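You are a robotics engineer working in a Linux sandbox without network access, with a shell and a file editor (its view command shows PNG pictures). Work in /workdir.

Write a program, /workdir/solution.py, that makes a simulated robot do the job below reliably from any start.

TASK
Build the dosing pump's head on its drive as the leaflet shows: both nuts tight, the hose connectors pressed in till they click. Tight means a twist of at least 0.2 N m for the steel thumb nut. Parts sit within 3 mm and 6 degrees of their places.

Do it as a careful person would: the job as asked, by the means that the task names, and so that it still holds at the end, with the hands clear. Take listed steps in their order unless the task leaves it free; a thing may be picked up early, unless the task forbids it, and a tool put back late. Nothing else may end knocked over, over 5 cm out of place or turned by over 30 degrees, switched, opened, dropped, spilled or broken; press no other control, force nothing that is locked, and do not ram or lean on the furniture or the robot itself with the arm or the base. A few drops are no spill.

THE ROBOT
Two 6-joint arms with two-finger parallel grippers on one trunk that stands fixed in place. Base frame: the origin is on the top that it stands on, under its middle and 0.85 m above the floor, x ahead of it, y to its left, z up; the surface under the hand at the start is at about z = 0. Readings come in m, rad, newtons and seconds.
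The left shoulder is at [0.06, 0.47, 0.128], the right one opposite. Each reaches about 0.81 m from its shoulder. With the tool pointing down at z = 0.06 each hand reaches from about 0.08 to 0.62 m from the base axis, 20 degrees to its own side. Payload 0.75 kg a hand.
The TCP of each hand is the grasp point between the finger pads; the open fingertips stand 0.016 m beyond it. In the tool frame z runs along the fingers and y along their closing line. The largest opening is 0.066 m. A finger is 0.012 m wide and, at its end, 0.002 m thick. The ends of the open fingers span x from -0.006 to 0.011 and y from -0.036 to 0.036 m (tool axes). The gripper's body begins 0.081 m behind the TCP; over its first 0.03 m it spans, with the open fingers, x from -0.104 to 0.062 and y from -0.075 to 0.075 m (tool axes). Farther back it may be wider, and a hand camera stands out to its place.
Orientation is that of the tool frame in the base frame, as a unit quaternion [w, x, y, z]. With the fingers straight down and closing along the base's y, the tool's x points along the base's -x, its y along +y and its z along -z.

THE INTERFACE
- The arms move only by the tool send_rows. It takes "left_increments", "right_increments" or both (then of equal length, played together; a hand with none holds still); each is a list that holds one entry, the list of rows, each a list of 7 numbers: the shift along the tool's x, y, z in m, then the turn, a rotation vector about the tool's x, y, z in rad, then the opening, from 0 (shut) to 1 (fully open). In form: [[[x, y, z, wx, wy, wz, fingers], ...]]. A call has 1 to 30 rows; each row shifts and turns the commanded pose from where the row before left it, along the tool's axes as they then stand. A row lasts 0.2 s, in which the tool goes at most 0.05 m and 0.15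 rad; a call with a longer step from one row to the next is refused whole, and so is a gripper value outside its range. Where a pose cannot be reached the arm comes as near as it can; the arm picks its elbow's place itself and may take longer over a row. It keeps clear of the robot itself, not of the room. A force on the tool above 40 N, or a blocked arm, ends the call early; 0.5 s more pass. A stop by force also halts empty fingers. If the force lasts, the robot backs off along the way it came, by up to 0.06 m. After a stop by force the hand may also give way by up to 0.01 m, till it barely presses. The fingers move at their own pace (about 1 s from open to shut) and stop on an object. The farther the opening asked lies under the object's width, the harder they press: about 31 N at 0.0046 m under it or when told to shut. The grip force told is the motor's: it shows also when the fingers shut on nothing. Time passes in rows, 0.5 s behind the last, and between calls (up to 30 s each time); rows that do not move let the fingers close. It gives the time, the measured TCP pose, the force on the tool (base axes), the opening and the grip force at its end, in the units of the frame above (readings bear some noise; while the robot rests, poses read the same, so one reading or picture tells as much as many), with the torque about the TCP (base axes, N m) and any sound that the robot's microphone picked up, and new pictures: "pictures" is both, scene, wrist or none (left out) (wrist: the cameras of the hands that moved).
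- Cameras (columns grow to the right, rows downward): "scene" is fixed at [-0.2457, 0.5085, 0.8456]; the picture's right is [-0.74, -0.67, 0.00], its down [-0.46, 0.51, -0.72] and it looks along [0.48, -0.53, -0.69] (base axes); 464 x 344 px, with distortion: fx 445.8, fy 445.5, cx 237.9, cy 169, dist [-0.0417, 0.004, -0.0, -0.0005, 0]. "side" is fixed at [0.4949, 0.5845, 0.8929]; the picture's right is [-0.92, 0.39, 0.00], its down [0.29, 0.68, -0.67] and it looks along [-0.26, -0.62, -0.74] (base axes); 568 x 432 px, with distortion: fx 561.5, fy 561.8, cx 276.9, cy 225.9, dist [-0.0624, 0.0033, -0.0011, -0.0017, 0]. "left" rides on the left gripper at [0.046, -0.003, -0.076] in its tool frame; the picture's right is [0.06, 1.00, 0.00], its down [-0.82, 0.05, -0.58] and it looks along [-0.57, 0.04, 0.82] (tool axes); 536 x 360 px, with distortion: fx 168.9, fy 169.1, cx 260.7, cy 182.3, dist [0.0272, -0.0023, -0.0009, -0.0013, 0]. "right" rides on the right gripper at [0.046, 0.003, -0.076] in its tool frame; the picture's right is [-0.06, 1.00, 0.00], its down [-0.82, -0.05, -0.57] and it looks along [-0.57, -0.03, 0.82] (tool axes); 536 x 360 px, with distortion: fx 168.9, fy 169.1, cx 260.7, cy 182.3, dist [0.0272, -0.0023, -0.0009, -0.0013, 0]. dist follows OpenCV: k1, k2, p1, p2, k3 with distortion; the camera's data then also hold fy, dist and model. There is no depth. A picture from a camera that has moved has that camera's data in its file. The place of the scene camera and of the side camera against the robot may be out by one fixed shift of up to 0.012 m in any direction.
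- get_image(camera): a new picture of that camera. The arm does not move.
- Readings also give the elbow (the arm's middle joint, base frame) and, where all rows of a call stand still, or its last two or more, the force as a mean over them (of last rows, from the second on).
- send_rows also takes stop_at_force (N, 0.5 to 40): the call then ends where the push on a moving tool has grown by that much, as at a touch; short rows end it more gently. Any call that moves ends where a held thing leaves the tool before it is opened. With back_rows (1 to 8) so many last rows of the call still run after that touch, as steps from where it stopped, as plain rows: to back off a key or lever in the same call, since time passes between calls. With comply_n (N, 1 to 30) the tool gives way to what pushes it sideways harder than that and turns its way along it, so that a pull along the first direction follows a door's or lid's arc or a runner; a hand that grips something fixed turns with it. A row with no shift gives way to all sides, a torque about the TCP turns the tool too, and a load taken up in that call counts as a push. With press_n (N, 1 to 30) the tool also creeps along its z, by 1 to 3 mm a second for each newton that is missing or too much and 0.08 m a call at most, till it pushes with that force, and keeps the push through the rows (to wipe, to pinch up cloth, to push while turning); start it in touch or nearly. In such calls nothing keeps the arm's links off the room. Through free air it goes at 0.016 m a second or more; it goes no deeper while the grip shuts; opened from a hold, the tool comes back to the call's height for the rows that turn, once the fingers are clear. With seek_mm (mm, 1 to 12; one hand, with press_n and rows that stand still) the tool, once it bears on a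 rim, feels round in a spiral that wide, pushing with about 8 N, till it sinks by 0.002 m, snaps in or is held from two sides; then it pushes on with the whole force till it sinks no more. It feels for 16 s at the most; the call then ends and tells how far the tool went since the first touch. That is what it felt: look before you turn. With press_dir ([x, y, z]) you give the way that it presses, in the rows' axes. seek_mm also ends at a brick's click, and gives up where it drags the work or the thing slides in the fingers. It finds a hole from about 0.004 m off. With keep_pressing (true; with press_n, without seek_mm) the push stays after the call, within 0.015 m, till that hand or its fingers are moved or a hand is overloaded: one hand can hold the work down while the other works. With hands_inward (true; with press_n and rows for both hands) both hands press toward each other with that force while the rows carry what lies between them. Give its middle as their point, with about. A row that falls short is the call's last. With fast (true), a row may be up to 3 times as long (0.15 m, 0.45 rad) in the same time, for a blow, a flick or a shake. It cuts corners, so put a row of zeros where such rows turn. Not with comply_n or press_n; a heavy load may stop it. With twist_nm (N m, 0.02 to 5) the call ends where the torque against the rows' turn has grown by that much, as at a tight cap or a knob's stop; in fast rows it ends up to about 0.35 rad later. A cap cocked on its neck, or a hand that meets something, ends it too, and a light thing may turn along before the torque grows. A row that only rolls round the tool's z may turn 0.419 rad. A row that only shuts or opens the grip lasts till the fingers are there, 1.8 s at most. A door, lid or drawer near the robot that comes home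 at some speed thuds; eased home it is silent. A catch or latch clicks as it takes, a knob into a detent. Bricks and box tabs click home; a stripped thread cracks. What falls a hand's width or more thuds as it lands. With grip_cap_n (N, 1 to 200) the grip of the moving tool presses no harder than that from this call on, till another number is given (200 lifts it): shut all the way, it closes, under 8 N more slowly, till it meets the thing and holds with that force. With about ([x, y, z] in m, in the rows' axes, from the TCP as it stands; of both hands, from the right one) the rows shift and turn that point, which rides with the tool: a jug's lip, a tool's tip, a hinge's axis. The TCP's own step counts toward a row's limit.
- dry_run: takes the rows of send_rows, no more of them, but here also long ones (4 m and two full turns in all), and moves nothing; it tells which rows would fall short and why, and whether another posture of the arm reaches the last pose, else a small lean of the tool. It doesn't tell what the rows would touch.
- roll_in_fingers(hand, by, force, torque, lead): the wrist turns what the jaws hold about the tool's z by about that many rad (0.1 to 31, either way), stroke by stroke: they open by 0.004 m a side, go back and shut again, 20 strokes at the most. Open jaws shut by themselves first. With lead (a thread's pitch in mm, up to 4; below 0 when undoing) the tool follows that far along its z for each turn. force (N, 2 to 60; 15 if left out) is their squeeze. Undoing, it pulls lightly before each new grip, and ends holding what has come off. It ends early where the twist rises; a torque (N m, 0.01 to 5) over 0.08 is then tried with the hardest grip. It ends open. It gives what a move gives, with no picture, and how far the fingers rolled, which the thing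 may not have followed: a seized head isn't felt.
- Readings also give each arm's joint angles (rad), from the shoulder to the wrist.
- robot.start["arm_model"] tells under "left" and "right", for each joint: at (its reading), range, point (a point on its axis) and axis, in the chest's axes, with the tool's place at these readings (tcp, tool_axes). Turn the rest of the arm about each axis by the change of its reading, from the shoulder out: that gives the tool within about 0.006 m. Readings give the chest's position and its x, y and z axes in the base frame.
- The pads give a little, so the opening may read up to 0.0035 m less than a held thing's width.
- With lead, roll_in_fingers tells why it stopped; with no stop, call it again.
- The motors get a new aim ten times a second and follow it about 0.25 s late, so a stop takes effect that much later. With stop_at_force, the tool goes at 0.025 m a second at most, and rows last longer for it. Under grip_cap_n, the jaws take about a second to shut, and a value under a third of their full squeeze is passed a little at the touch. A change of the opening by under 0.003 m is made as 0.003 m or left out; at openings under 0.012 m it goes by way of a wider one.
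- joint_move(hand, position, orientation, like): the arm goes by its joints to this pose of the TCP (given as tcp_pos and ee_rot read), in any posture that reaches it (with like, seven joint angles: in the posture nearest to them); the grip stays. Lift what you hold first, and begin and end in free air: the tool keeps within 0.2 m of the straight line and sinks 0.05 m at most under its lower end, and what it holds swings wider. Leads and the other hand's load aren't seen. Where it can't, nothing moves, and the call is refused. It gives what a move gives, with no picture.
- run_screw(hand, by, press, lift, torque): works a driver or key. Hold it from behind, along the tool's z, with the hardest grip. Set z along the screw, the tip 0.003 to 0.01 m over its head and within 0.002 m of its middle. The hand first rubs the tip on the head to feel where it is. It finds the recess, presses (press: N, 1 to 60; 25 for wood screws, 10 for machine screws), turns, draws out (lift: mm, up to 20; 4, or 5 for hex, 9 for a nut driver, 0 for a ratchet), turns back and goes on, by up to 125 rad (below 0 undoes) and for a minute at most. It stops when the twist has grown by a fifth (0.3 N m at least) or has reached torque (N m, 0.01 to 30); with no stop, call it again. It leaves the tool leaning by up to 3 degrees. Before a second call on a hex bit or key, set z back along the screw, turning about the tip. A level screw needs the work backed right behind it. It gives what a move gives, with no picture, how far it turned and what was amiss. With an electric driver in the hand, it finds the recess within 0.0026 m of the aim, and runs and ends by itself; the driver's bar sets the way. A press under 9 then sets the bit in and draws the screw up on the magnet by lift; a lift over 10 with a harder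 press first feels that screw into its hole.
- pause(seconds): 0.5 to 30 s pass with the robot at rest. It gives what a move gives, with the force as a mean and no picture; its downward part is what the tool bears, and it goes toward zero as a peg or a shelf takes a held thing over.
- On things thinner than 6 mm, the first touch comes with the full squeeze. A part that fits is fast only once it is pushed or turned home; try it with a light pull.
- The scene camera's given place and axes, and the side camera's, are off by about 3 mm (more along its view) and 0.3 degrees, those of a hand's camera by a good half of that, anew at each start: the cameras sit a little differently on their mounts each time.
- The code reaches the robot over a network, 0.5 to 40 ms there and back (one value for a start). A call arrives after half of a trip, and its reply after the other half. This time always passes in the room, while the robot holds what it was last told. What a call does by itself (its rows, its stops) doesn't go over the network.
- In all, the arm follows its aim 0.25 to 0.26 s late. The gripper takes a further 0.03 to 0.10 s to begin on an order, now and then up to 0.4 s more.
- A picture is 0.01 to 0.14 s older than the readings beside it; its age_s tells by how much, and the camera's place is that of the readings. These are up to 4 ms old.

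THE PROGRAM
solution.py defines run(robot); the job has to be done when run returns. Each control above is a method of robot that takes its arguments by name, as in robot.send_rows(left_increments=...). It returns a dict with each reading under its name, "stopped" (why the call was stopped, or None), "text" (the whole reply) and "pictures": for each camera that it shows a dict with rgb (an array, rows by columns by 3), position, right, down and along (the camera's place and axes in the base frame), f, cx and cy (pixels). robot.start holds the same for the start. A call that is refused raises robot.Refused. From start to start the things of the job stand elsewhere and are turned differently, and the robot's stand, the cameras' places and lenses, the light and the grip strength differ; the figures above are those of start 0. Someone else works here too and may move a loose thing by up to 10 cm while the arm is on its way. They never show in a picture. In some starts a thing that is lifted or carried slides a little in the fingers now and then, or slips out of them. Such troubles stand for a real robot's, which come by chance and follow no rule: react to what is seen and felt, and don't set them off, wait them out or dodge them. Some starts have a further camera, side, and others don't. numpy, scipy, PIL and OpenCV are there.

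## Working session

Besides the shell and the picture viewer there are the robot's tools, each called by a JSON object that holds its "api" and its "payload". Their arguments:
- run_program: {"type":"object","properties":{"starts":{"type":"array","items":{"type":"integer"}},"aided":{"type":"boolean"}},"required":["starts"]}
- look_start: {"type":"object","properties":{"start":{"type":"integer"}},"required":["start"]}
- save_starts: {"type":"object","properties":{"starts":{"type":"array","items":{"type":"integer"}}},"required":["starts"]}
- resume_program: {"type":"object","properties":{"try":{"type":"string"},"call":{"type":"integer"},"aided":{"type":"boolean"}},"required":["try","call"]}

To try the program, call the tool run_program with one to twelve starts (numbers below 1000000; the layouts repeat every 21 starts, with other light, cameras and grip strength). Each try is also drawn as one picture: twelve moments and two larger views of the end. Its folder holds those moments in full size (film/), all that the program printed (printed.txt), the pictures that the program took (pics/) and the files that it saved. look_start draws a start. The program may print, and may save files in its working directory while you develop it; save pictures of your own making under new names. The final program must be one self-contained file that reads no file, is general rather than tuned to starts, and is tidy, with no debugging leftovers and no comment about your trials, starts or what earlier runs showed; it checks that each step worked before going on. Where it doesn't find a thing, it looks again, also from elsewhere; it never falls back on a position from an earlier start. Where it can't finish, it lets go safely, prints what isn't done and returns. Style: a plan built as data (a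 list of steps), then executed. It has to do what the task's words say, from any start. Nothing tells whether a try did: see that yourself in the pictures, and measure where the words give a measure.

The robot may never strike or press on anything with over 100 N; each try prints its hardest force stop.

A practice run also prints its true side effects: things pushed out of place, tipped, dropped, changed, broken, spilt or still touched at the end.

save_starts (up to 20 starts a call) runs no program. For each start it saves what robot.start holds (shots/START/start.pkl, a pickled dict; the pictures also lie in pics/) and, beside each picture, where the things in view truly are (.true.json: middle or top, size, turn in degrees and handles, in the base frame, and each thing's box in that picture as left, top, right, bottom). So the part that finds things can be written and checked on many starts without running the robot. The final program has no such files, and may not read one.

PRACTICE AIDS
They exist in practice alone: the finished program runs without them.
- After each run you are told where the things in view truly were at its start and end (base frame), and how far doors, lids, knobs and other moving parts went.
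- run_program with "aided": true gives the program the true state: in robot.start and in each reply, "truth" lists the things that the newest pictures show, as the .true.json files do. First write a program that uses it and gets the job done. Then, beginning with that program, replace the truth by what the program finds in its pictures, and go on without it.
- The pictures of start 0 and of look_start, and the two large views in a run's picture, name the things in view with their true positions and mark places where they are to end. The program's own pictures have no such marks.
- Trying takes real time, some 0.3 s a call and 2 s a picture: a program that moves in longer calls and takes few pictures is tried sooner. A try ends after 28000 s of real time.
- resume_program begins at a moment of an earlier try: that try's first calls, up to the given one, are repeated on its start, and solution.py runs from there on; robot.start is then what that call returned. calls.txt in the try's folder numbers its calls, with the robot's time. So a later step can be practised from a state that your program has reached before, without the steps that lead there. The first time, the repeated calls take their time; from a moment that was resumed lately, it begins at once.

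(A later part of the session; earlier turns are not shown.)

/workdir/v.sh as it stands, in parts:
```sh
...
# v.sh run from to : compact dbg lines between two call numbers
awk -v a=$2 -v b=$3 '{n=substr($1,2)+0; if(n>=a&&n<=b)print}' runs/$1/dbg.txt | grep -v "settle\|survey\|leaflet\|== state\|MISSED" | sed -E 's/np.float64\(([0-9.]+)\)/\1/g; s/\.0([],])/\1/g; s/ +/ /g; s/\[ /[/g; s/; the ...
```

{"api": "run_program", "payload": {"starts": [128,130,133,134,135,138,139,141,142,143,144,145], "aided": true}}

```text
start 128: the program ran to its end; ended at 849 s after 1451 calls; force stops 0; side effects: none; picture: runs/035_start128/film.png
truly, at the start (base frame, m): pump drive middle [0.325, -0.09, 0.067], turned -90.0 degrees; pump rotor middle [0.38, -0.235, 0.025], turned -90.0 degrees; pump roller middle [0.434, -0.163, 0.017], turned -44.0 degrees; pump roller middle [0.466, -0.208, 0.009], turned -37.0 degrees; pump roller middle [0.357, -0.355, 0.017], turned -176.0 degrees; pump roller middle [0.455, -0.126, 0.009], turned 95.0 degrees; rotor disc middle [0.436, -0.344, 0.012], turned 13.0 degrees; tube cassette middle [0.336, 0.206, 0.038], turned 179.0 degrees; pump cover middle [0.193, 0.035, 0.021], turned -84.0 degrees; steel thumb nut middle [0.166, -0.309, 0.008], turned -170.0 degrees; hose connector middle [0.275, -0.382, 0.015], turned -95.0 degrees; steel thumb nut middle [0.269, -0.194, 0.016], turned -180.0 degrees; hose connector middle [0.22, -0.165, 0.015], turned -124.0 degrees; water bottle cap middle [0.52, 0.49, 0.164], turned -85.0 degrees; small beaker middle [0.39, 0.495, 0.034], turned -120.0 degrees; lab beaker middle [0.38, 0.39, 0.048], turned -70.0 degrees
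truly, at the end (base frame, m): pump drive middle [0.324, -0.091, 0.067], turned -90.0 degrees; pump rotor middle [0.329, -0.091, 0.088], turned -89.0 degrees; pump roller middle [0.35, -0.091, 0.089], turned -19.0 degrees; pump roller middle [0.309, -0.092, 0.089], turned 15.0 degrees; pump roller middle [0.329, -0.071, 0.089], turned -158.0 degrees; pump roller middle [0.33, -0.112, 0.089], turned 20.0 degrees; rotor disc middle [0.329, -0.092, 0.102], turned 1.0 degrees; tube cassette middle [0.321, -0.092, 0.1], turned -90.0 degrees; pump cover middle [0.329, -0.092, 0.122], turned -90.0 degrees; steel thumb nut middle [0.329, -0.14, 0.123], turned 162.0 degrees; hose connector middle [0.277, -0.138, 0.117], turned 131.0 degrees; steel thumb nut middle [0.329, -0.042, 0.123], turned 125.0 degrees; hose connector middle [0.277, -0.046, 0.117], turned 2.0 degrees; tube stopper middle [0.22, 0.459, 0.107], turned -96.0 degrees; glass test tube middle [0.247, 0.429, 0.055], turned -90.0 degrees; sample tube middle [0.222, 0.431, 0.055], turned -90.0 degrees
sim 849 real 2148 in calls 1667 pictures 241 cpu 177

start 130: the program ran to its end; ended at 857 s after 1292 calls; force stops 0; side effects: none; picture: runs/035_start130/film.png
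truly, at the start (base frame, m): pump drive middle [0.325, -0.09, 0.067], turned -90.0 degrees; pump rotor middle [0.408, -0.218, 0.025], turned 14.0 degrees; pump roller middle [0.352, -0.312, 0.017], turned -118.0 degrees; pump roller middle [0.465, -0.059, 0.009], turned 25.0 degrees; pump roller middle [0.32, -0.199, 0.017], turned -160.0 degrees; pump roller middle [0.317, -0.379, 0.017], turned -136.0 degrees; rotor disc middle [0.412, -0.318, 0.013], turned 85.0 degrees; tube cassette middle [0.393, 0.135, 0.038], turned -62.0 degrees; pump cover middle [0.187, 0.14, 0.021], turned 60.0 degrees; steel thumb nut middle [0.165, -0.189, 0.008], turned 145.0 degrees; hose connector middle [0.274, -0.366, 0.015], turned -4.0 degrees; steel thumb nut middle [0.177, -0.031, 0.011], turned 126.0 degrees; hose connector middle [0.271, -0.322, 0.015], turned 25.0 degrees; water bottle cap middle [0.52, 0.49, 0.164], turned -85.0 degrees; small beaker middle [0.39, 0.495, 0.034], turned -120.0 degrees; lab beaker middle [0.38, 0.39, 0.048], turned -70.0 degrees
truly, at the end (base frame, m): pump drive middle [0.324, -0.091, 0.067], turned -90.0 degrees; pump rotor middle [0.329, -0.091, 0.088], turned 2.0 degrees; pump roller middle [0.328, -0.071, 0.089], turned -118.0 degrees; pump roller middle [0.33, -0.112, 0.089], turned 60.0 degrees; pump roller middle [0.309, -0.092, 0.089], turned 134.0 degrees; pump roller middle [0.349, -0.091, 0.089], turned -137.0 degrees; rotor disc middle [0.329, -0.092, 0.102], turned 91.0 degrees; tube cassette middle [0.321, -0.092, 0.1], turned -90.0 degrees; pump cover middle [0.329, -0.092, 0.122], turned 90.0 degrees; steel thumb nut middle [0.329, -0.14, 0.123], turned 117.0 degrees; hose connector middle [0.277, -0.046, 0.117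], turned 38.0 degrees; steel thumb nut middle [0.329, -0.042, 0.123], turned 41.0 degrees; hose connector middle [0.277, -0.138, 0.117], turned 111.0 degrees; tube stopper middle [0.221, 0.457, 0.107], turned -93.0 degrees; tube stopper middle [0.222, 0.481, 0.107], turned -90.0 degrees; glass test tube middle [0.247, 0.428, 0.055], turned -90.0 degrees
sim 857 real 2050 in calls 1612 pictures 255 cpu 158

start 133: the program ran to its end; ended at 925 s after 1512 calls; force stops 0; side effects: none; picture: runs/035_start133/film.png
truly, at the start (base frame, m): pump drive middle [0.325, -0.09, 0.067], turned -90.0 degrees; pump rotor middle [0.386, -0.246, 0.025], turned -1.0 degrees; pump roller middle [0.476, -0.337, 0.009], turned -118.0 degrees; pump roller middle [0.359, 0.015, 0.017], turned -149.0 degrees; pump roller middle [0.474, -0.275, 0.009], turned -141.0 degrees; pump roller middle [0.306, -0.277, 0.017], turned 102.0 degrees; rotor disc middle [0.404, -0.33, 0.013], turned -3.0 degrees; tube cassette middle [0.377, 0.154, 0.038], turned 153.0 degrees; pump cover middle [0.201, 0.197, 0.021], turned -59.0 degrees; steel thumb nut middle [0.212, -0.202, 0.016], turned 86.0 degrees; hose connector middle [0.202, -0.068, 0.015], turned 106.0 degrees; steel thumb nut middle [0.191, -0.464, 0.008], turned -32.0 degrees; hose connector middle [0.352, -0.382, 0.015], turned -64.0 degrees; water bottle cap middle [0.52, 0.49, 0.164], turned -85.0 degrees; small beaker middle [0.39, 0.495, 0.034], turned -120.0 degrees; lab beaker middle [0.38, 0.39, 0.048], turned -70.0 degrees
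truly, at the end (base frame, m): pump drive middle [0.325, -0.09, 0.067], turned -90.0 degrees; pump rotor middle [0.33, -0.09, 0.088], turned -3.0 degrees; pump roller middle [0.329, -0.111, 0.089], turned -72.0 degrees; pump roller middle [0.331, -0.07, 0.089], turned -144.0 degrees; pump roller middle [0.35, -0.091, 0.089], turned -119.0 degrees; pump roller middle [0.309, -0.089, 0.089], turned 64.0 degrees; rotor disc middle [0.33, -0.09, 0.102], turned -3.0 degrees; tube cassette middle [0.322, -0.09, 0.1], turned -90.0 degrees; pump cover middle [0.329, -0.09, 0.122], turned 90.0 degrees; steel thumb nut middle [0.33, -0.139, 0.123], turned 57.0 degrees; hose connector middle [0.277, -0.044, 0.117], turned 22.0 degrees; steel thumb nut middle [0.33, -0.041, 0.123], turned -138.0 degrees; hose connector middle [0.278, -0.136, 0.117], turned -66.0 degrees; tube stopper middle [0.221, 0.457, 0.107], turned -93.0 degrees; tube stopper middle [0.222, 0.481, 0.107], turned -90.0 degrees; tube stopper middle [0.222, 0.507, 0.107], turned -90.0 degrees
sim 925 real 2302 in calls 1690 pictures 250 cpu 246

start 134: the program ran to its end; ended at 1125 s after 1963 calls; force stops 0; side effects: none; picture: runs/035_start134/film.png
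truly, at the start (base frame, m): pump drive middle [0.314, -0.085, 0.067], turned -88.0 degrees; pump rotor middle [0.49, -0.287, 0.017], turned 92.0 degrees; pump roller middle [0.407, -0.101, 0.017], turned 10.0 degrees; pump roller middle [0.323, -0.233, 0.017], turned 3.0 degrees; pump roller middle [0.46, -0.209, 0.009], turned 50.0 degrees; pump roller middle [0.465, -0.146, 0.009], turned 117.0 degrees; rotor disc middle [0.371, -0.343, 0.013], turned 6.0 degrees; tube cassette middle [0.33, 0.167, 0.038], turned 105.0 degrees; pump cover middle [0.215, 0.112, 0.021], turned -88.0 degrees; steel thumb nut middle [0.175, -0.332, 0.012], turned -45.0 degrees; hose connector middle [0.182, -0.184, 0.015], turned -172.0 degrees; steel thumb nut middle [0.196, -0.018, 0.016], turned 48.0 degrees; hose connector middle [0.188, -0.115, 0.015], turned 130.0 degrees; water bottle cap middle [0.52, 0.49, 0.164], turned -85.0 degrees; small beaker middle [0.39, 0.495, 0.034], turned -120.0 degrees; lab beaker middle [0.38, 0.39, 0.048], turned -70.0 degrees
truly, at the end (base frame, m): pump drive middle [0.314, -0.087, 0.067], turned -89.0 degrees; pump rotor middle [0.318, -0.087, 0.088], turned 90.0 degrees; pump roller middle [0.318, -0.067, 0.089], turned 19.0 degrees; pump roller middle [0.339, -0.087, 0.089], turned 99.0 degrees; pump roller middle [0.318, -0.108, 0.089], turned 157.0 degrees; rotor disc middle [0.319, -0.087, 0.102], turned -1.0 degrees; tube cassette middle [0.311, -0.088, 0.1], turned -88.0 degrees; pump cover middle [0.319, -0.088, 0.122], turned -88.0 degrees; steel thumb nut middle [0.317, -0.038, 0.123], turned -146.0 degrees; hose connector middle [0.268, -0.135, 0.117], turned 40.0 degrees; steel thumb nut middle [0.32, -0.136, 0.123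], turned 15.0 degrees; hose connector middle [0.265, -0.044, 0.117], turned 40.0 degrees; tube stopper middle [0.221, 0.457, 0.107], turned -93.0 degrees; tube stopper middle [0.222, 0.507, 0.107], turned -90.0 degrees; water bottle cap middle [0.52, 0.49, 0.164], turned -85.0 degrees; lab beaker middle [0.38, 0.39, 0.048], turned -70.0 degrees
840 setback: the connector does not go onto its seat
sim 1125 real 2807 in calls 2136 pictures 335 cpu 312

start 135: the program ran to its end; ended at 881 s after 1724 calls; force stops 0; side effects: none; picture: runs/035_start135/film.png
truly, at the start (base frame, m): pump drive middle [0.325, -0.09, 0.067], turned -90.0 degrees; pump rotor middle [0.486, -0.367, 0.017], turned -171.0 degrees; pump roller middle [0.387, -0.196, 0.017], turned 125.0 degrees; pump roller middle [0.487, -0.306, 0.009], turned 89.0 degrees; pump roller middle [0.302, -0.227, 0.017], turned 35.0 degrees; pump roller middle [0.466, -0.138, 0.009], turned -16.0 degrees; rotor disc middle [0.389, -0.251, 0.013], turned -1.0 degrees; tube cassette middle [0.396, 0.116, 0.038], turned -85.0 degrees; pump cover middle [0.251, 0.057, 0.021], turned 17.0 degrees; steel thumb nut middle [0.162, -0.129, 0.008], turned 24.0 degrees; hose connector middle [0.234, -0.032, 0.015], turned 82.0 degrees; steel thumb nut middle [0.223, -0.078, 0.016], turned -3.0 degrees; hose connector middle [0.188, -0.212, 0.015], turned 159.0 degrees; water bottle cap middle [0.52, 0.49, 0.164], turned -85.0 degrees; small beaker middle [0.39, 0.495, 0.034], turned -120.0 degrees; lab beaker middle [0.38, 0.39, 0.048], turned -70.0 degrees
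truly, at the end (base frame, m): pump drive middle [0.324, -0.091, 0.067], turned -90.0 degrees; pump rotor middle [0.329, -0.091, 0.088], turned -177.0 degrees; pump roller middle [0.331, -0.112, 0.089], turned 115.0 degrees; pump roller middle [0.35, -0.091, 0.089], turned -112.0 degrees; rotor disc middle [0.329, -0.091, 0.102], turned 4.0 degrees; tube cassette middle [0.321, -0.092, 0.1], turned -90.0 degrees; pump cover middle [0.329, -0.092, 0.122], turned 90.0 degrees; steel thumb nut middle [0.329, -0.14, 0.123], turned -20.0 degrees; hose connector middle [0.277, -0.046, 0.117], turned 38.0 degrees; steel thumb nut middle [0.33, -0.042, 0.123], turned 11.0 degrees; hose connector middle [0.277, -0.138, 0.117], turned 32.0 degrees; tube stopper middle [0.221, 0.457, 0.107], turned -93.0 degrees; tube stopper middle [0.222, 0.481, 0.107], turned -90.0 degrees; tube stopper middle [0.222, 0.507, 0.107], turned -90.0 degrees; water bottle cap middle [0.52, 0.49, 0.164], turned -85.0 degrees; glass test tube middle [0.247, 0.428, 0.055], turned -90.0 degrees
sim 881 real 2150 in calls 1625 pictures 241 cpu 205

start 138: the program ran to its end; ended at 920 s after 2029 calls; force stops 0; side effects: none; picture: runs/035_start138/film.png
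truly, at the start (base frame, m): pump drive middle [0.31, -0.058, 0.067], turned -92.0 degrees; pump rotor middle [0.38, -0.199, 0.025], turned -169.0 degrees; pump roller middle [0.458, -0.117, 0.009], turned -28.0 degrees; pump roller middle [0.467, -0.359, 0.009], turned 155.0 degrees; pump roller middle [0.459, -0.18, 0.009], turned 10.0 degrees; pump roller middle [0.303, -0.319, 0.017], turned -71.0 degrees; rotor disc middle [0.383, -0.31, 0.013], turned 101.0 degrees; tube cassette middle [0.389, 0.12, 0.038], turned -115.0 degrees; pump cover middle [0.187, 0.157, 0.021], turned -154.0 degrees; steel thumb nut middle [0.178, 0.031, 0.016], turned 124.0 degrees; hose connector middle [0.181, -0.38, 0.008], turned -129.0 degrees; steel thumb nut middle [0.319, -0.431, 0.008], turned 126.0 degrees; hose connector middle [0.208, -0.234, 0.015], turned -36.0 degrees; water bottle cap middle [0.52, 0.49, 0.164], turned -85.0 degrees; small beaker middle [0.39, 0.495, 0.034], turned -120.0 degrees; lab beaker middle [0.38, 0.39, 0.048], turned -70.0 degrees
truly, at the end (base frame, m): pump drive middle [0.31, -0.059, 0.067], turned -92.0 degrees; pump rotor middle [0.315, -0.059, 0.088], turned -179.0 degrees; pump roller middle [0.294, -0.06, 0.089], turned -84.0 degrees; pump roller middle [0.315, -0.08, 0.089], turned 160.0 degrees; pump roller middle [0.314, -0.039, 0.089], turned 18.0 degrees; pump roller middle [0.336, -0.059, 0.089], turned -79.0 degrees; rotor disc middle [0.315, -0.059, 0.102], turned 92.0 degrees; tube cassette middle [0.307, -0.059, 0.1], turned -92.0 degrees; pump cover middle [0.315, -0.059, 0.122], turned -92.0 degrees; steel thumb nut middle [0.313, -0.108, 0.123], turned 121.0 degrees; hose connector middle [0.264, -0.012, 0.117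], turned 35.0 degrees; steel thumb nut middle [0.317, -0.01, 0.123], turned 72.0 degrees; hose connector middle [0.261, -0.104, 0.117], turned 22.0 degrees; tube stopper middle [0.22, 0.457, 0.107], turned -95.0 degrees; tube stopper middle [0.222, 0.482, 0.107], turned -90.0 degrees; tube stopper middle [0.222, 0.508, 0.107], turned -90.0 degrees
sim 920 real 2448 in calls 1867 pictures 256 cpu 228

start 139: the program ran to its end; ended at 1009 s after 1715 calls; force stops 0; side effects: none; picture: runs/035_start139/film.png
truly, at the start (base frame, m): pump drive middle [0.325, -0.09, 0.067], turned -90.0 degrees; pump rotor middle [0.413, -0.237, 0.025], turned -17.0 degrees; pump roller middle [0.294, -0.316, 0.017], turned 52.0 degrees; pump roller middle [0.461, -0.004, 0.009], turned 102.0 degrees; pump roller middle [0.47, -0.32, 0.009], turned 143.0 degrees; pump roller middle [0.429, -0.144, 0.017], turned -127.0 degrees; rotor disc middle [0.391, -0.371, 0.013], turned 60.0 degrees; tube cassette middle [0.393, 0.092, 0.038], turned -89.0 degrees; pump cover middle [0.191, 0.037, 0.021], turned -4.0 degrees; steel thumb nut middle [0.267, -0.383, 0.016], turned -103.0 degrees; hose connector middle [0.285, -0.264, 0.015], turned -11.0 degrees; steel thumb nut middle [0.257, -0.441, 0.008], turned -150.0 degrees; hose connector middle [0.17, -0.171, 0.007], turned -79.0 degrees; water bottle cap middle [0.52, 0.49, 0.164], turned -85.0 degrees; small beaker middle [0.39, 0.495, 0.034], turned -120.0 degrees; lab beaker middle [0.38, 0.39, 0.048], turned -70.0 degrees
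truly, at the end (base frame, m): pump drive middle [0.325, -0.091, 0.067], turned -90.0 degrees; pump rotor middle [0.33, -0.09, 0.088], turned -2.0 degrees; pump roller middle [0.331, -0.07, 0.089], turned 64.0 degrees; pump roller middle [0.329, -0.111, 0.089], turned 111.0 degrees; pump roller middle [0.31, -0.09, 0.089], turned 124.0 degrees; rotor disc middle [0.33, -0.09, 0.102], turned 88.0 degrees; tube cassette middle [0.322, -0.09, 0.1], turned -90.0 degrees; pump cover middle [0.33, -0.09, 0.122], turned -91.0 degrees; steel thumb nut middle [0.33, -0.042, 0.123], turned -137.0 degrees; hose connector middle [0.277, -0.136, 0.117], turned 21.0 degrees; steel thumb nut middle [0.33, -0.14, 0.123], turned 163.0 degrees; hose connector middle [0.278, -0.044, 0.117], turned 37.0 degrees; tube stopper middle [0.221, 0.457, 0.107], turned -94.0 degrees; tube stopper middle [0.222, 0.481, 0.107], turned -90.0 degrees; tube stopper middle [0.222, 0.507, 0.107], turned -90.0 degrees; water bottle cap middle [0.52, 0.49, 0.164], turned -85.0 degrees
864 setback: the connector does not go onto its seat
sim 1009 real 2475 in calls 1878 pictures 313 cpu 271

start 141: the program ran to its end; ended at 873 s after 1427 calls; force stops 0; side effects: none; picture: runs/035_start141/film.png
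truly, at the start (base frame, m): pump drive middle [0.325, -0.09, 0.067], turned -90.0 degrees; pump rotor middle [0.38, -0.235, 0.025], turned -90.0 degrees; pump roller middle [0.481, -0.287, 0.009], turned 167.0 degrees; pump roller middle [0.455, -0.076, 0.009], turned -31.0 degrees; pump roller middle [0.36, -0.369, 0.017], turned -132.0 degrees; pump roller middle [0.307, -0.359, 0.017], turned -90.0 degrees; rotor disc middle [0.391, -0.311, 0.013], turned 170.0 degrees; tube cassette middle [0.303, 0.212, 0.038], turned -110.0 degrees; pump cover middle [0.176, 0.024, 0.02], turned -113.0 degrees; steel thumb nut middle [0.168, -0.135, 0.008], turned 102.0 degrees; hose connector middle [0.412, -0.417, 0.007], turned 178.0 degrees; steel thumb nut middle [0.271, -0.433, 0.008], turned -79.0 degrees; hose connector middle [0.203, -0.274, 0.015], turned -99.0 degrees; water bottle cap middle [0.52, 0.49, 0.164], turned -85.0 degrees; small beaker middle [0.39, 0.495, 0.034], turned -120.0 degrees; lab beaker middle [0.38, 0.39, 0.048], turned -70.0 degrees
truly, at the end (base frame, m): pump drive middle [0.324, -0.091, 0.067], turned -90.0 degrees; pump rotor middle [0.329, -0.091, 0.088], turned -93.0 degrees; pump roller middle [0.331, -0.071, 0.089], turned -114.0 degrees; pump roller middle [0.35, -0.093, 0.089], turned -93.0 degrees; rotor disc middle [0.329, -0.091, 0.102], turned 178.0 degrees; tube cassette middle [0.322, -0.092, 0.1], turned -91.0 degrees; pump cover middle [0.33, -0.092, 0.122], turned -91.0 degrees; steel thumb nut middle [0.33, -0.042, 0.123], turned 22.0 degrees; hose connector middle [0.278, -0.045, 0.117], turned 146.0 degrees; steel thumb nut middle [0.329, -0.14, 0.123], turned -127.0 degrees; hose connector middle [0.277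, -0.137, 0.117], turned 144.0 degrees; tube stopper middle [0.221, 0.457, 0.107], turned -93.0 degrees; tube stopper middle [0.222, 0.481, 0.107], turned -90.0 degrees; tube stopper middle [0.224, 0.508, 0.107], turned -89.0 degrees; water bottle cap middle [0.52, 0.49, 0.164], turned -85.0 degrees; lab beaker middle [0.38, 0.39, 0.048], turned -70.0 degrees
sim 873 real 2141 in calls 1650 pictures 249 cpu 176

start 142: the program ran to its end; ended at 1048 s after 2208 calls; force stops 0; side effects: none; picture: runs/035_start142/film.png
truly, at the start (base frame, m): pump drive middle [0.331, -0.085, 0.067], turned -91.0 degrees; pump rotor middle [0.417, -0.236, 0.025], turned 145.0 degrees; pump roller middle [0.309, -0.188, 0.017], turned -151.0 degrees; pump roller middle [0.338, -0.32, 0.017], turned 142.0 degrees; pump roller middle [0.436, -0.072, 0.017], turned 95.0 degrees; pump roller middle [0.326, -0.359, 0.017], turned 84.0 degrees; rotor disc middle [0.425, -0.352, 0.013], turned 42.0 degrees; tube cassette middle [0.38, 0.194, 0.038], turned -73.0 degrees; pump cover middle [0.287, 0.045, 0.021], turned -2.0 degrees; steel thumb nut middle [0.165, -0.174, 0.008], turned -63.0 degrees; hose connector middle [0.163, -0.223, 0.007], turned 69.0 degrees; steel thumb nut middle [0.195, -0.358, 0.016], turned 132.0 degrees; hose connector middle [0.196, -0.121, 0.015], turned 126.0 degrees; water bottle cap middle [0.52, 0.49, 0.164], turned -85.0 degrees; small beaker middle [0.39, 0.495, 0.034], turned -120.0 degrees; lab beaker middle [0.38, 0.39, 0.048], turned -70.0 degrees
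truly, at the end (base frame, m): pump drive middle [0.33, -0.085, 0.067], turned -91.0 degrees; pump rotor middle [0.335, -0.085, 0.088], turned -177.0 degrees; pump roller middle [0.335, -0.065, 0.089], turned -159.0 degrees; pump roller middle [0.356, -0.085, 0.089], turned 114.0 degrees; pump roller middle [0.315, -0.086, 0.089], turned 100.0 degrees; rotor disc middle [0.335, -0.085, 0.102], turned 3.0 degrees; tube cassette middle [0.327, -0.085, 0.1], turned -91.0 degrees; pump cover middle [0.336, -0.085, 0.122], turned 89.0 degrees; steel thumb nut middle [0.336, -0.036, 0.123], turned -114.0 degrees; hose connector middle [0.283, -0.038, 0.117], turned 2.0 degrees; steel thumb nut middle [0.335, -0.134, 0.123], turned 100.0 degrees; hose connector middle [0.283, -0.13, 0.117], turned 39.0 degrees; tube stopper middle [0.221, 0.457, 0.107], turned -94.0 degrees; tube stopper middle [0.222, 0.482, 0.107], turned -90.0 degrees; tube stopper middle [0.222, 0.508, 0.107], turned -90.0 degrees; water bottle cap middle [0.52, 0.49, 0.164], turned -85.0 degrees
300 setback: the right arm was stopped (stopped in row 5 (right hand): the held thing left the tool; the commanded pose is now the measured one)
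sim 1048 real 2566 in calls 1932 pictures 296 cpu 294

start 143: the program ran to its end; ended at 923 s after 1820 calls; force stops 0; side effects: none; picture: runs/035_start143/film.png
truly, at the start (base frame, m): pump drive middle [0.315, -0.076, 0.067], turned -90.0 degrees; pump rotor middle [0.489, -0.36, 0.017], turned 14.0 degrees; pump roller middle [0.414, -0.241, 0.017], turned -95.0 degrees; pump roller middle [0.452, 0.046, 0.009], turned -163.0 degrees; pump roller middle [0.304, -0.212, 0.017], turned -17.0 degrees; pump roller middle [0.375, -0.186, 0.017], turned 20.0 degrees; rotor disc middle [0.336, -0.358, 0.013], turned -138.0 degrees; tube cassette middle [0.387, 0.161, 0.038], turned -76.0 degrees; pump cover middle [0.159, -0.044, 0.019], turned 63.0 degrees; steel thumb nut middle [0.198, -0.31, 0.016], turned 156.0 degrees; hose connector middle [0.255, -0.235, 0.015], turned -41.0 degrees; steel thumb nut middle [0.239, -0.384, 0.016], turned 93.0 degrees; hose connector middle [0.215, -0.154, 0.015], turned -176.0 degrees; water bottle cap middle [0.52, 0.49, 0.164], turned -85.0 degrees; small beaker middle [0.39, 0.495, 0.034], turned -120.0 degrees; lab beaker middle [0.38, 0.39, 0.048], turned -70.0 degrees
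truly, at the end (base frame, m): pump drive middle [0.314, -0.077, 0.067], turned -90.0 degrees; pump rotor middle [0.319, -0.077, 0.088], turned 0.0 degrees; pump roller middle [0.319, -0.098, 0.089], turned -99.0 degrees; pump roller middle [0.299, -0.078, 0.089], turned 129.0 degrees; pump roller middle [0.339, -0.078, 0.089], turned -66.0 degrees; rotor disc middle [0.319, -0.078, 0.102], turned -91.0 degrees; tube cassette middle [0.311, -0.078, 0.1], turned -90.0 degrees; pump cover middle [0.319, -0.078, 0.122], turned 90.0 degrees; steel thumb nut middle [0.319, -0.126, 0.123], turned 121.0 degrees; hose connector middle [0.267, -0.124, 0.117], turned 42.0 degrees; steel thumb nut middle [0.319, -0.028, 0.123], turned 28.0 degrees; hose connector middle [0.266, -0.032, 0.117], turned -69.0 degrees; tube stopper middle [0.221, 0.457, 0.107], turned -94.0 degrees; tube stopper middle [0.222, 0.482, 0.107], turned -90.0 degrees; tube stopper middle [0.222, 0.508, 0.107], turned -89.0 degrees; water bottle cap middle [0.52, 0.49, 0.164], turned -85.0 degrees
sim 924 real 2342 in calls 1789 pictures 232 cpu 211

start 144: the program ran to its end; ended at 995 s after 1961 calls; force stops 0; side effects: none; picture: runs/035_start144/film.png
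truly, at the start (base frame, m): pump drive middle [0.325, -0.09, 0.067], turned -90.0 degrees; pump rotor middle [0.38, -0.235, 0.025], turned -90.0 degrees; pump roller middle [0.419, -0.13, 0.017], turned 49.0 degrees; pump roller middle [0.47, -0.232, 0.009], turned -34.0 degrees; pump roller middle [0.321, -0.349, 0.017], turned 59.0 degrees; pump roller middle [0.459, -0.354, 0.009], turned 160.0 degrees; rotor disc middle [0.38, -0.33, 0.013], turned -90.0 degrees; tube cassette middle [0.384, 0.211, 0.038], turned -144.0 degrees; pump cover middle [0.223, 0.068, 0.021], turned -178.0 degrees; steel thumb nut middle [0.171, -0.17, 0.013], turned 90.0 degrees; hose connector middle [0.213, -0.252, 0.015], turned -152.0 degrees; steel thumb nut middle [0.225, -0.125, 0.016], turned -2.0 degrees; hose connector middle [0.254, -0.256, 0.015], turned 71.0 degrees; water bottle cap middle [0.52, 0.49, 0.164], turned -85.0 degrees; small beaker middle [0.39, 0.495, 0.034], turned -120.0 degrees; lab beaker middle [0.38, 0.39, 0.048], turned -70.0 degrees
truly, at the end (base frame, m): pump drive middle [0.324, -0.091, 0.067], turned -90.0 degrees; pump rotor middle [0.329, -0.091, 0.088], turned -89.0 degrees; pump roller middle [0.309, -0.091, 0.089], turned -110.0 degrees; pump roller middle [0.349, -0.091, 0.089], turned -1.0 degrees; pump roller middle [0.329, -0.071, 0.089], turned 66.0 degrees; pump roller middle [0.33, -0.111, 0.089], turned -120.0 degrees; rotor disc middle [0.33, -0.091, 0.102], turned -89.0 degrees; tube cassette middle [0.321, -0.091, 0.1], turned -90.0 degrees; pump cover middle [0.329, -0.091, 0.122], turned 90.0 degrees; steel thumb nut middle [0.329, -0.042, 0.123], turned 55.0 degrees; hose connector middle [0.277, -0.137, 0.117],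 turned 40.0 degrees; steel thumb nut middle [0.329, -0.14, 0.123], turned 10.0 degrees; hose connector middle [0.277, -0.045, 0.117], turned 39.0 degrees; tube stopper middle [0.22, 0.459, 0.107], turned -97.0 degrees; tube stopper middle [0.222, 0.483, 0.107], turned -90.0 degrees; tube stopper middle [0.223, 0.511, 0.107], turned -88.0 degrees
sim 995 real 2414 in calls 1845 pictures 258 cpu 228

start 145: the program ran to its end; ended at 802 s after 1227 calls; force stops 0; side effects: none; picture: runs/035_start145/film.png
truly, at the start (base frame, m): pump drive middle [0.314, -0.094, 0.067], turned -90.0 degrees; pump rotor middle [0.368, -0.24, 0.025], turned -90.0 degrees; pump roller middle [0.475, -0.267, 0.009], turned -134.0 degrees; pump roller middle [0.47, -0.368, 0.009], turned -159.0 degrees; pump roller middle [0.471, -0.109, 0.009], turned -173.0 degrees; pump roller middle [0.307, -0.226, 0.017], turned -92.0 degrees; rotor disc middle [0.346, -0.32, 0.013], turned 7.0 degrees; tube cassette middle [0.356, 0.083, 0.038], turned -60.0 degrees; pump cover middle [0.168, 0.145, 0.02], turned -94.0 degrees; steel thumb nut middle [0.223, 0.044, 0.016], turned 177.0 degrees; hose connector middle [0.185, -0.154, 0.015], turned -168.0 degrees; steel thumb nut middle [0.271, -0.472, 0.008], turned -172.0 degrees; hose connector middle [0.267, -0.348, 0.015], turned -114.0 degrees; water bottle cap middle [0.52, 0.49, 0.164], turned -85.0 degrees; small beaker middle [0.39, 0.495, 0.034], turned -120.0 degrees; lab beaker middle [0.38, 0.39, 0.048], turned -70.0 degrees
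truly, at the end (base frame, m): pump drive middle [0.314, -0.095, 0.067], turned -91.0 degrees; pump rotor middle [0.319, -0.096, 0.088], turned -93.0 degrees; pump roller middle [0.298, -0.095, 0.089], turned -134.0 degrees; pump roller middle [0.318, -0.116, 0.089], turned -149.0 degrees; pump roller middle [0.319, -0.075, 0.089], turned -170.0 degrees; pump roller middle [0.339, -0.097, 0.089], turned -27.0 degrees; rotor disc middle [0.319, -0.096, 0.102], turned -2.0 degrees; tube cassette middle [0.311, -0.096, 0.1], turned -91.0 degrees; pump cover middle [0.319, -0.096, 0.122], turned 89.0 degrees; steel thumb nut middle [0.318, -0.145, 0.123], turned 146.0 degrees; hose connector middle [0.267, -0.05, 0.117], turned 38.0 degrees; steel thumb nut middle [0.319, -0.047, 0.123], turned -161.0 degrees; hose connector middle [0.266, -0.141, 0.117], turned -52.0 degrees; tube stopper middle [0.219, 0.458, 0.107], turned -98.0 degrees; tube stopper middle [0.222, 0.482, 0.107], turned -90.0 degrees; tube stopper middle [0.222, 0.508, 0.107], turned -90.0 degrees
sim 802 real 1921 in calls 1514 pictures 235 cpu 150
```

```bash
cd /workdir && python3 t42.py 035; for r in runs/035_*; do echo -n "${r: -3} "; grep -h " wring \|tight$" $r/dbg.txt | sed -E 's/^\[[0-9 ]+\] +//; s/\*\* done: nut . tight/|/; s/wring //; s/ [-0-9.]+$/;/' | tr '\n' ' '; echo; done; grep -h "second tap" runs/035_*/dbg.txt | awk '{printf "%s ", $5}'; echo; for s in 134 139; do grep -n "route connector\|setback\| tap " runs/035_start$s/dbg.txt | awk '/route connector/{on=1} on' | sed -E 's/np.float64\(([0-9.]+)\)/\1/g; s/ +/ /g' | cut -c1-190; echo; done
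```

```text
128  1.4 mm   0.0 deg   | |
130  1.4 mm   0.0 deg   | |
133  0.0 mm   0.0 deg   | |
134  2.0 mm  -1.0 deg   | |
135  1.4 mm   0.0 deg   | |
138  1.0 mm   0.0 deg   | |
139  1.0 mm   0.0 deg   | |
141  1.4 mm   0.0 deg   | |
142  1.0 mm   0.0 deg   | |
143  1.4 mm   0.0 deg   | |
144  1.4 mm   0.0 deg   | |
145  1.0 mm  -1.0 deg   | |
128 0.22 0.29 0.26; 0.35 0.23 0.13; 0.21 0.36 0.32; | 0.09 0.12 0.24; 0.28 0.33 0.38; 0.36 0.18 0.24; 0.33 0.48 0.4; | 
130 0.35 0.34 0.26; 0.13 0.25 0.33; | 0.23 0.14 0.25; 0.3 0.33 0.39; 0.35 0.13 0.3; 0.32 0.45 0.39; | 
133 0.29 0.27 0.37; 0.45 0.34 0.15; 0.03 0.3 0.38; | 0.2 0.28 0.27; 0.28 0.26 0.16; 0.26 0.35 0.35; | 
134 0.07 0.14 0.23; 0.26 0.29 0.23; 0.2 0.18 0.2; 0.41 0.34 0.3; 0.12 0.17 0.42; | 0.26 0.26 0.06; 0.04 0.22 0.31; 0.34 0.22 0.27; 0.24 0.37 0.42; | 
135 0.34 0.36 0.35; 0.29 0.21 0.33; | 0.3 0.37 0.28; 0.1 0.26 0.27; | 
138 0.32 0.36 0.38; 0.3 0.14 0.26; 0.35 0.37 0.3; | 0.23 0.29 0.32; 0.25 0.18 0.02; 0.15 0.41 0.43; | 
139 0.33 0.35 0.31; 0.21 0.12 0.2; 0.38 0.34 0.25; | 0.3 0.39 0.35; 0.19 0.15 0.21; 0.42 0.31 0.12; 0.07 0.31 0.41; | 
141 0.18 0.12 0.24; 0.35 0.41 0.32; 0.21 0.15 0.26; 0.44 0.38 0.25; | 0.11 0.14 0.29; 0.29 0.33 0.31; 0.23 0.14 0.13; 0.41 0.38 0.38; | 
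142 0.17 0.14 0.25; 0.32 0.38 0.38; 0.28 0.23 0.17; 0.31 0.43 0.42; | 0.26 0.27 0.32; 0.43 0.31 0.26; | 
143 0.29 0.15 0.03; 0.28 0.41 0.44; 0.27 0.23 0.09; 0.26 0.42 0.28; | 0.16 0.21 0.24; 0.3 0.35 0.39; 0.3 0.15 0.07; 0.35 0.37 0.41; | 
144 0.35 0.32 0.25; 0.17 0.17 0.24; 0.35 0.22 0.13; 0.17 0.27 0.36; | 0.31 0.33 0.12; 0.03 0.28 0.35; 0.34 0.18 0.29; 0.29 0.4 0.27; | 
145 0.31 0.35 0.33; 0.2 0.05 0.32; 0.38 0.35 0.25; | 0.19 0.21 0.25; 0.33 0.4 0.34; 0.28 0.14 0.26; 0.38 0.37 0.22; | 
7.72 5.43 6.61 7.1 7.66 5.5 6.39 6.99 7.41 9.18 6.55 5.76 6.81 6.49 5.97 4.1 6.13 8.07 8.29 7.48 
426:[886 711] == route connector 1 pressed in [-140.2 -95.1 14.9] [('right', 9.0, [-95.0, -235.0, 28.0], 42), ('right', 3.9, [-52.0, -48.0, 117.0], 0)] dry 317
438:[904 755] tap [0. 0.] sunk 1.35 off [0.2 0.4] [-0.1, -2.2, 12.6]
443:[910 759] tap [ 0.4 -0.8] sunk 1.39 off [-0.1 -0.1] [-1.5, -2.6, 13.7]
451:[920 765] tap [ 0.4 -1.2] sunk 1.44 off [-0.5 -0. ] [-2.5, -1.3, 14.9]
459:[930 771] tap [ 0.8 -1.2] sunk 1.72 off [-0.4 -0.9] [0.2, -3.8, 13.5]
467:[940 777] tap [ 0.8 -1.2] sunk 1.7 off [-0.4 -0.5] [0.4, -4.5, 13.4]
477:[952 786] tap [-0.8 1.2] sunk 7.38 off [-1. 2.4] [-6.6, -0.4, 2.9]
483:[960 791] tap [ 0.8 -1.2] sunk 1.47 off [ 0. -0.7] [0.4, -3.7, 12.1]
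491:[968 797] tap [-0.8 1.2] sunk 8.87 off [-1.2 2.4] [1.1, 0.5, 4.5]
499:[978 803] tap [ 1.2 -1.2] sunk 1.68 off [ 0.1 -0.1] [-1.0, -3.8, 14.9]
505:[986 808] tap [ 1.2 -1.2] sunk 1.65 off [ 0.3 -0.6] [-1.1, -0.4, 9.9]
512:[994 814] tap [-0.8 1.2] sunk 7.63 off [-1.3 2.6] [1.3, 1.0, 4.3]
519:[1003 820] tap [ 1.2 -1.6] sunk 1.45 off [ 0.5 -0.4] [0.9, -4.6, 15.0]
525:[1009 824] tap [-0.8 1.2] sunk 1.9 off [-0.6 2.2] [-8.0, -3.3, 9.6]
531:[1017 829] tap [-1.2 0.8] sunk 2.0 off [-1.6 1.4] [-1.4, -1.9, 10.7]
537:[1023 833] tap [ 1.2 -1.6] sunk 1.67 off [ 0.5 -0.7] [-0.7, -2.2, 9.9]
545:[1031 838] tap [ 1.2 -2. ] sunk 0.59 off [ 1.7 -0.6] [1.7, -3.0, 13.0]
547:[1033 840] ** setback: the connector does not go onto its seat
561:[1388 891] == route connector 1 pressed in [-141.6 -93.6 14.8] [('right', 9.2, [-95.0, -235.0, 28.0], 48), ('right', 4.0, [-52.0, -48.0, 117.0], 0)] dry 636
577:[1412 969] tap [0. 0.] sunk 6.99 off [-0.1 -0. ] [-3.9, -4.0, 1.9]
580:[1478 972] == route connector 1 pressed in [ -95.5 -234.9 28.4] [('right', 3.9, [-52.0, -48.0, 117.0], 0)] dry 700
594:[1500 992] tap [0. 0.] sunk 4.48 off [-0.6 -0. ] [-4.0, -6.8, 5.8]
606:[1674 1003] == route connector 2 pressed in [-132.7 -26.9 14.7] [('right', 6.5, [-10.0, -135.0, 15.0], 0), ('right', 7.7, [-95.0, -235.0, 28.0], 45), ('right', 4.0, [-52.0, 44.0, 117.0],
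618:[1838 1053] == route connector 2 pressed in [ -8.9 -134.5 14.7] [('right', 7.7, [-95.0, -235.0, 28.0], 45), ('right', 4.0, [-52.0, 44.0, 117.0], 0)] dry 1010
632:[1862 1086] tap [0. 0.] sunk 7.88 off [ 0.1 -0.4] [-5.1, -4.8, 2.7]
635:[1928 1090] == route connector 2 pressed in [ -94.7 -235. 28.3] [('right', 4.0, [-52.0, 44.0, 117.0], 0)] dry 1075
649:[1951 1111] tap [0. 0.] sunk 4.94 off [-0.3 -0. ] [1.1, 5.0, 12.5]

404:[881 652] == route connector 1 pressed in [ -45. -174. 14.9] [('right', 8.0, [-95.0, -235.0, 28.0], 48), ('right', 3.9, [-53.0, -46.0, 117.0], 0)] dry 351
416:[901 699] tap [0. 0.] sunk 8.1 off [ 0. -0.2] [0.7, 1.1, 4.1]
419:[965 703] == route connector 1 pressed in [ -95.3 -235.3 28.4] [('right', 3.9, [-53.0, -46.0, 117.0], 0)] dry 414
431:[984 721] tap [0. 0.] sunk 4.87 off [-0.4 -0.1] [0.1, 0.4, 10.1]
445:[1145 733] == route connector 2 pressed in [-159.7 -81.4 6.8] [('right', 9.4, [-10.0, -135.0, 15.0], 5), ('right', 7.6, [-95.0, -235.0, 28.0], 42), ('right', 3.9, [-52.0, 46.0, 117.0], 0
457:[1293 767] == route connector 2 pressed in [ -11.1 -135.7 14.7] [('right', 7.7, [-95.0, -235.0, 28.0], 42), ('right', 3.9, [-52.0, 46.0, 117.0], 0)] dry 696
468:[1310 793] tap [0. 0.] sunk 0.44 off [ 0.3 -0.1] [-1.8, -0.8, 13.7]
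473:[1316 797] tap [-0.8 0.4] sunk 0.81 off [ 1.2 -0.3] [-2.3, -1.4, 15.7]
478:[1322 801] tap [-0.8 0.4] sunk 0.8 off [-0.5 -0.3] [-1.7, 2.7, 9.9]
483:[1328 805] tap [-0.8 0.8] sunk 0.89 off [ 0.5 -0. ] [-3.1, 0.2, 10.1]
489:[1336 809] tap [-0.8 1.2] sunk 0.8 off [-1. 1.5] [-2.6, 1.2, 11.8]
495:[1344 814] tap [-1.2 0.4] sunk 0.87 off [-0.5 0.2] [-3.5, 0.8, 12.9]
502:[1354 820] tap [ 0.8 -1.6] sunk 1.6 off [ 1.9 -2.1] [-3.1, 0.7, 10.9]
509:[1364 826] tap [ 0.4 -1.2] sunk 0.99 off [ 1.2 -1.2] [-1.9, -0.6, 11.1]
514:[1370 830] tap [0. 1.2] sunk 0.34 off [-0.2 2.8] [-3.5, -0.6, 14.9]
519:[1376 834] tap [-1.6 0.8] sunk 0.92 off [0.3 0.6] [-4.1, 3.2, 13.3]
526:[1386 840] tap [-1.6 0.8] sunk 0.73 off [-0.2 1.2] [-1.5, -0.3, 12.3]
531:[1392 844] tap [ 0. -1.2] sunk 1.05 off [ 0. -0.1] [-2.1, 0.2, 12.8]
537:[1400 849] tap [-1.6 0.8] sunk 1.13 off [-0.4 -0.9] [-1.6, 1.1, 11.1]
543:[1408 854] tap [-1.6 0.8] sunk 0.95 off [-2. 1.3] [-4.1, 0.9, 11.5]
549:[1416 859] tap [ 0.4 -1.6] sunk 1.49 off [ 1.9 -1.5] [-2.4, 1.6, 11.4]
554:[1422 863] tap [-1.6 0.4] sunk 0.93 off [-1.7 1.1] [-1.4, -0.3, 13.7]
556:[1424 864] ** setback: the connector does not go onto its seat
569:[1601 911] == route connector 2 pressed in [ -13.3 -135.8 15. ] [('right', 8.0, [-95.0, -235.0, 28.0], 45), ('right', 3.9, [-52.0, 46.0, 117.0], 0)] dry 836
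582:[1618 971] tap [0. 0.] sunk 7.42 off [-0. -0.2] [1.5, 0.4, 2.6]
585:[1682 975] == route connector 2 pressed in [ -95.6 -236.6 28.4] [('right', 3.9, [-52.0, 46.0, 117.0], 0)] dry 895
599:[1703 995] tap [0. 0.] sunk 4.35 off [-0.8 -0.2] [-1.2, 0.2, 10.4]
```

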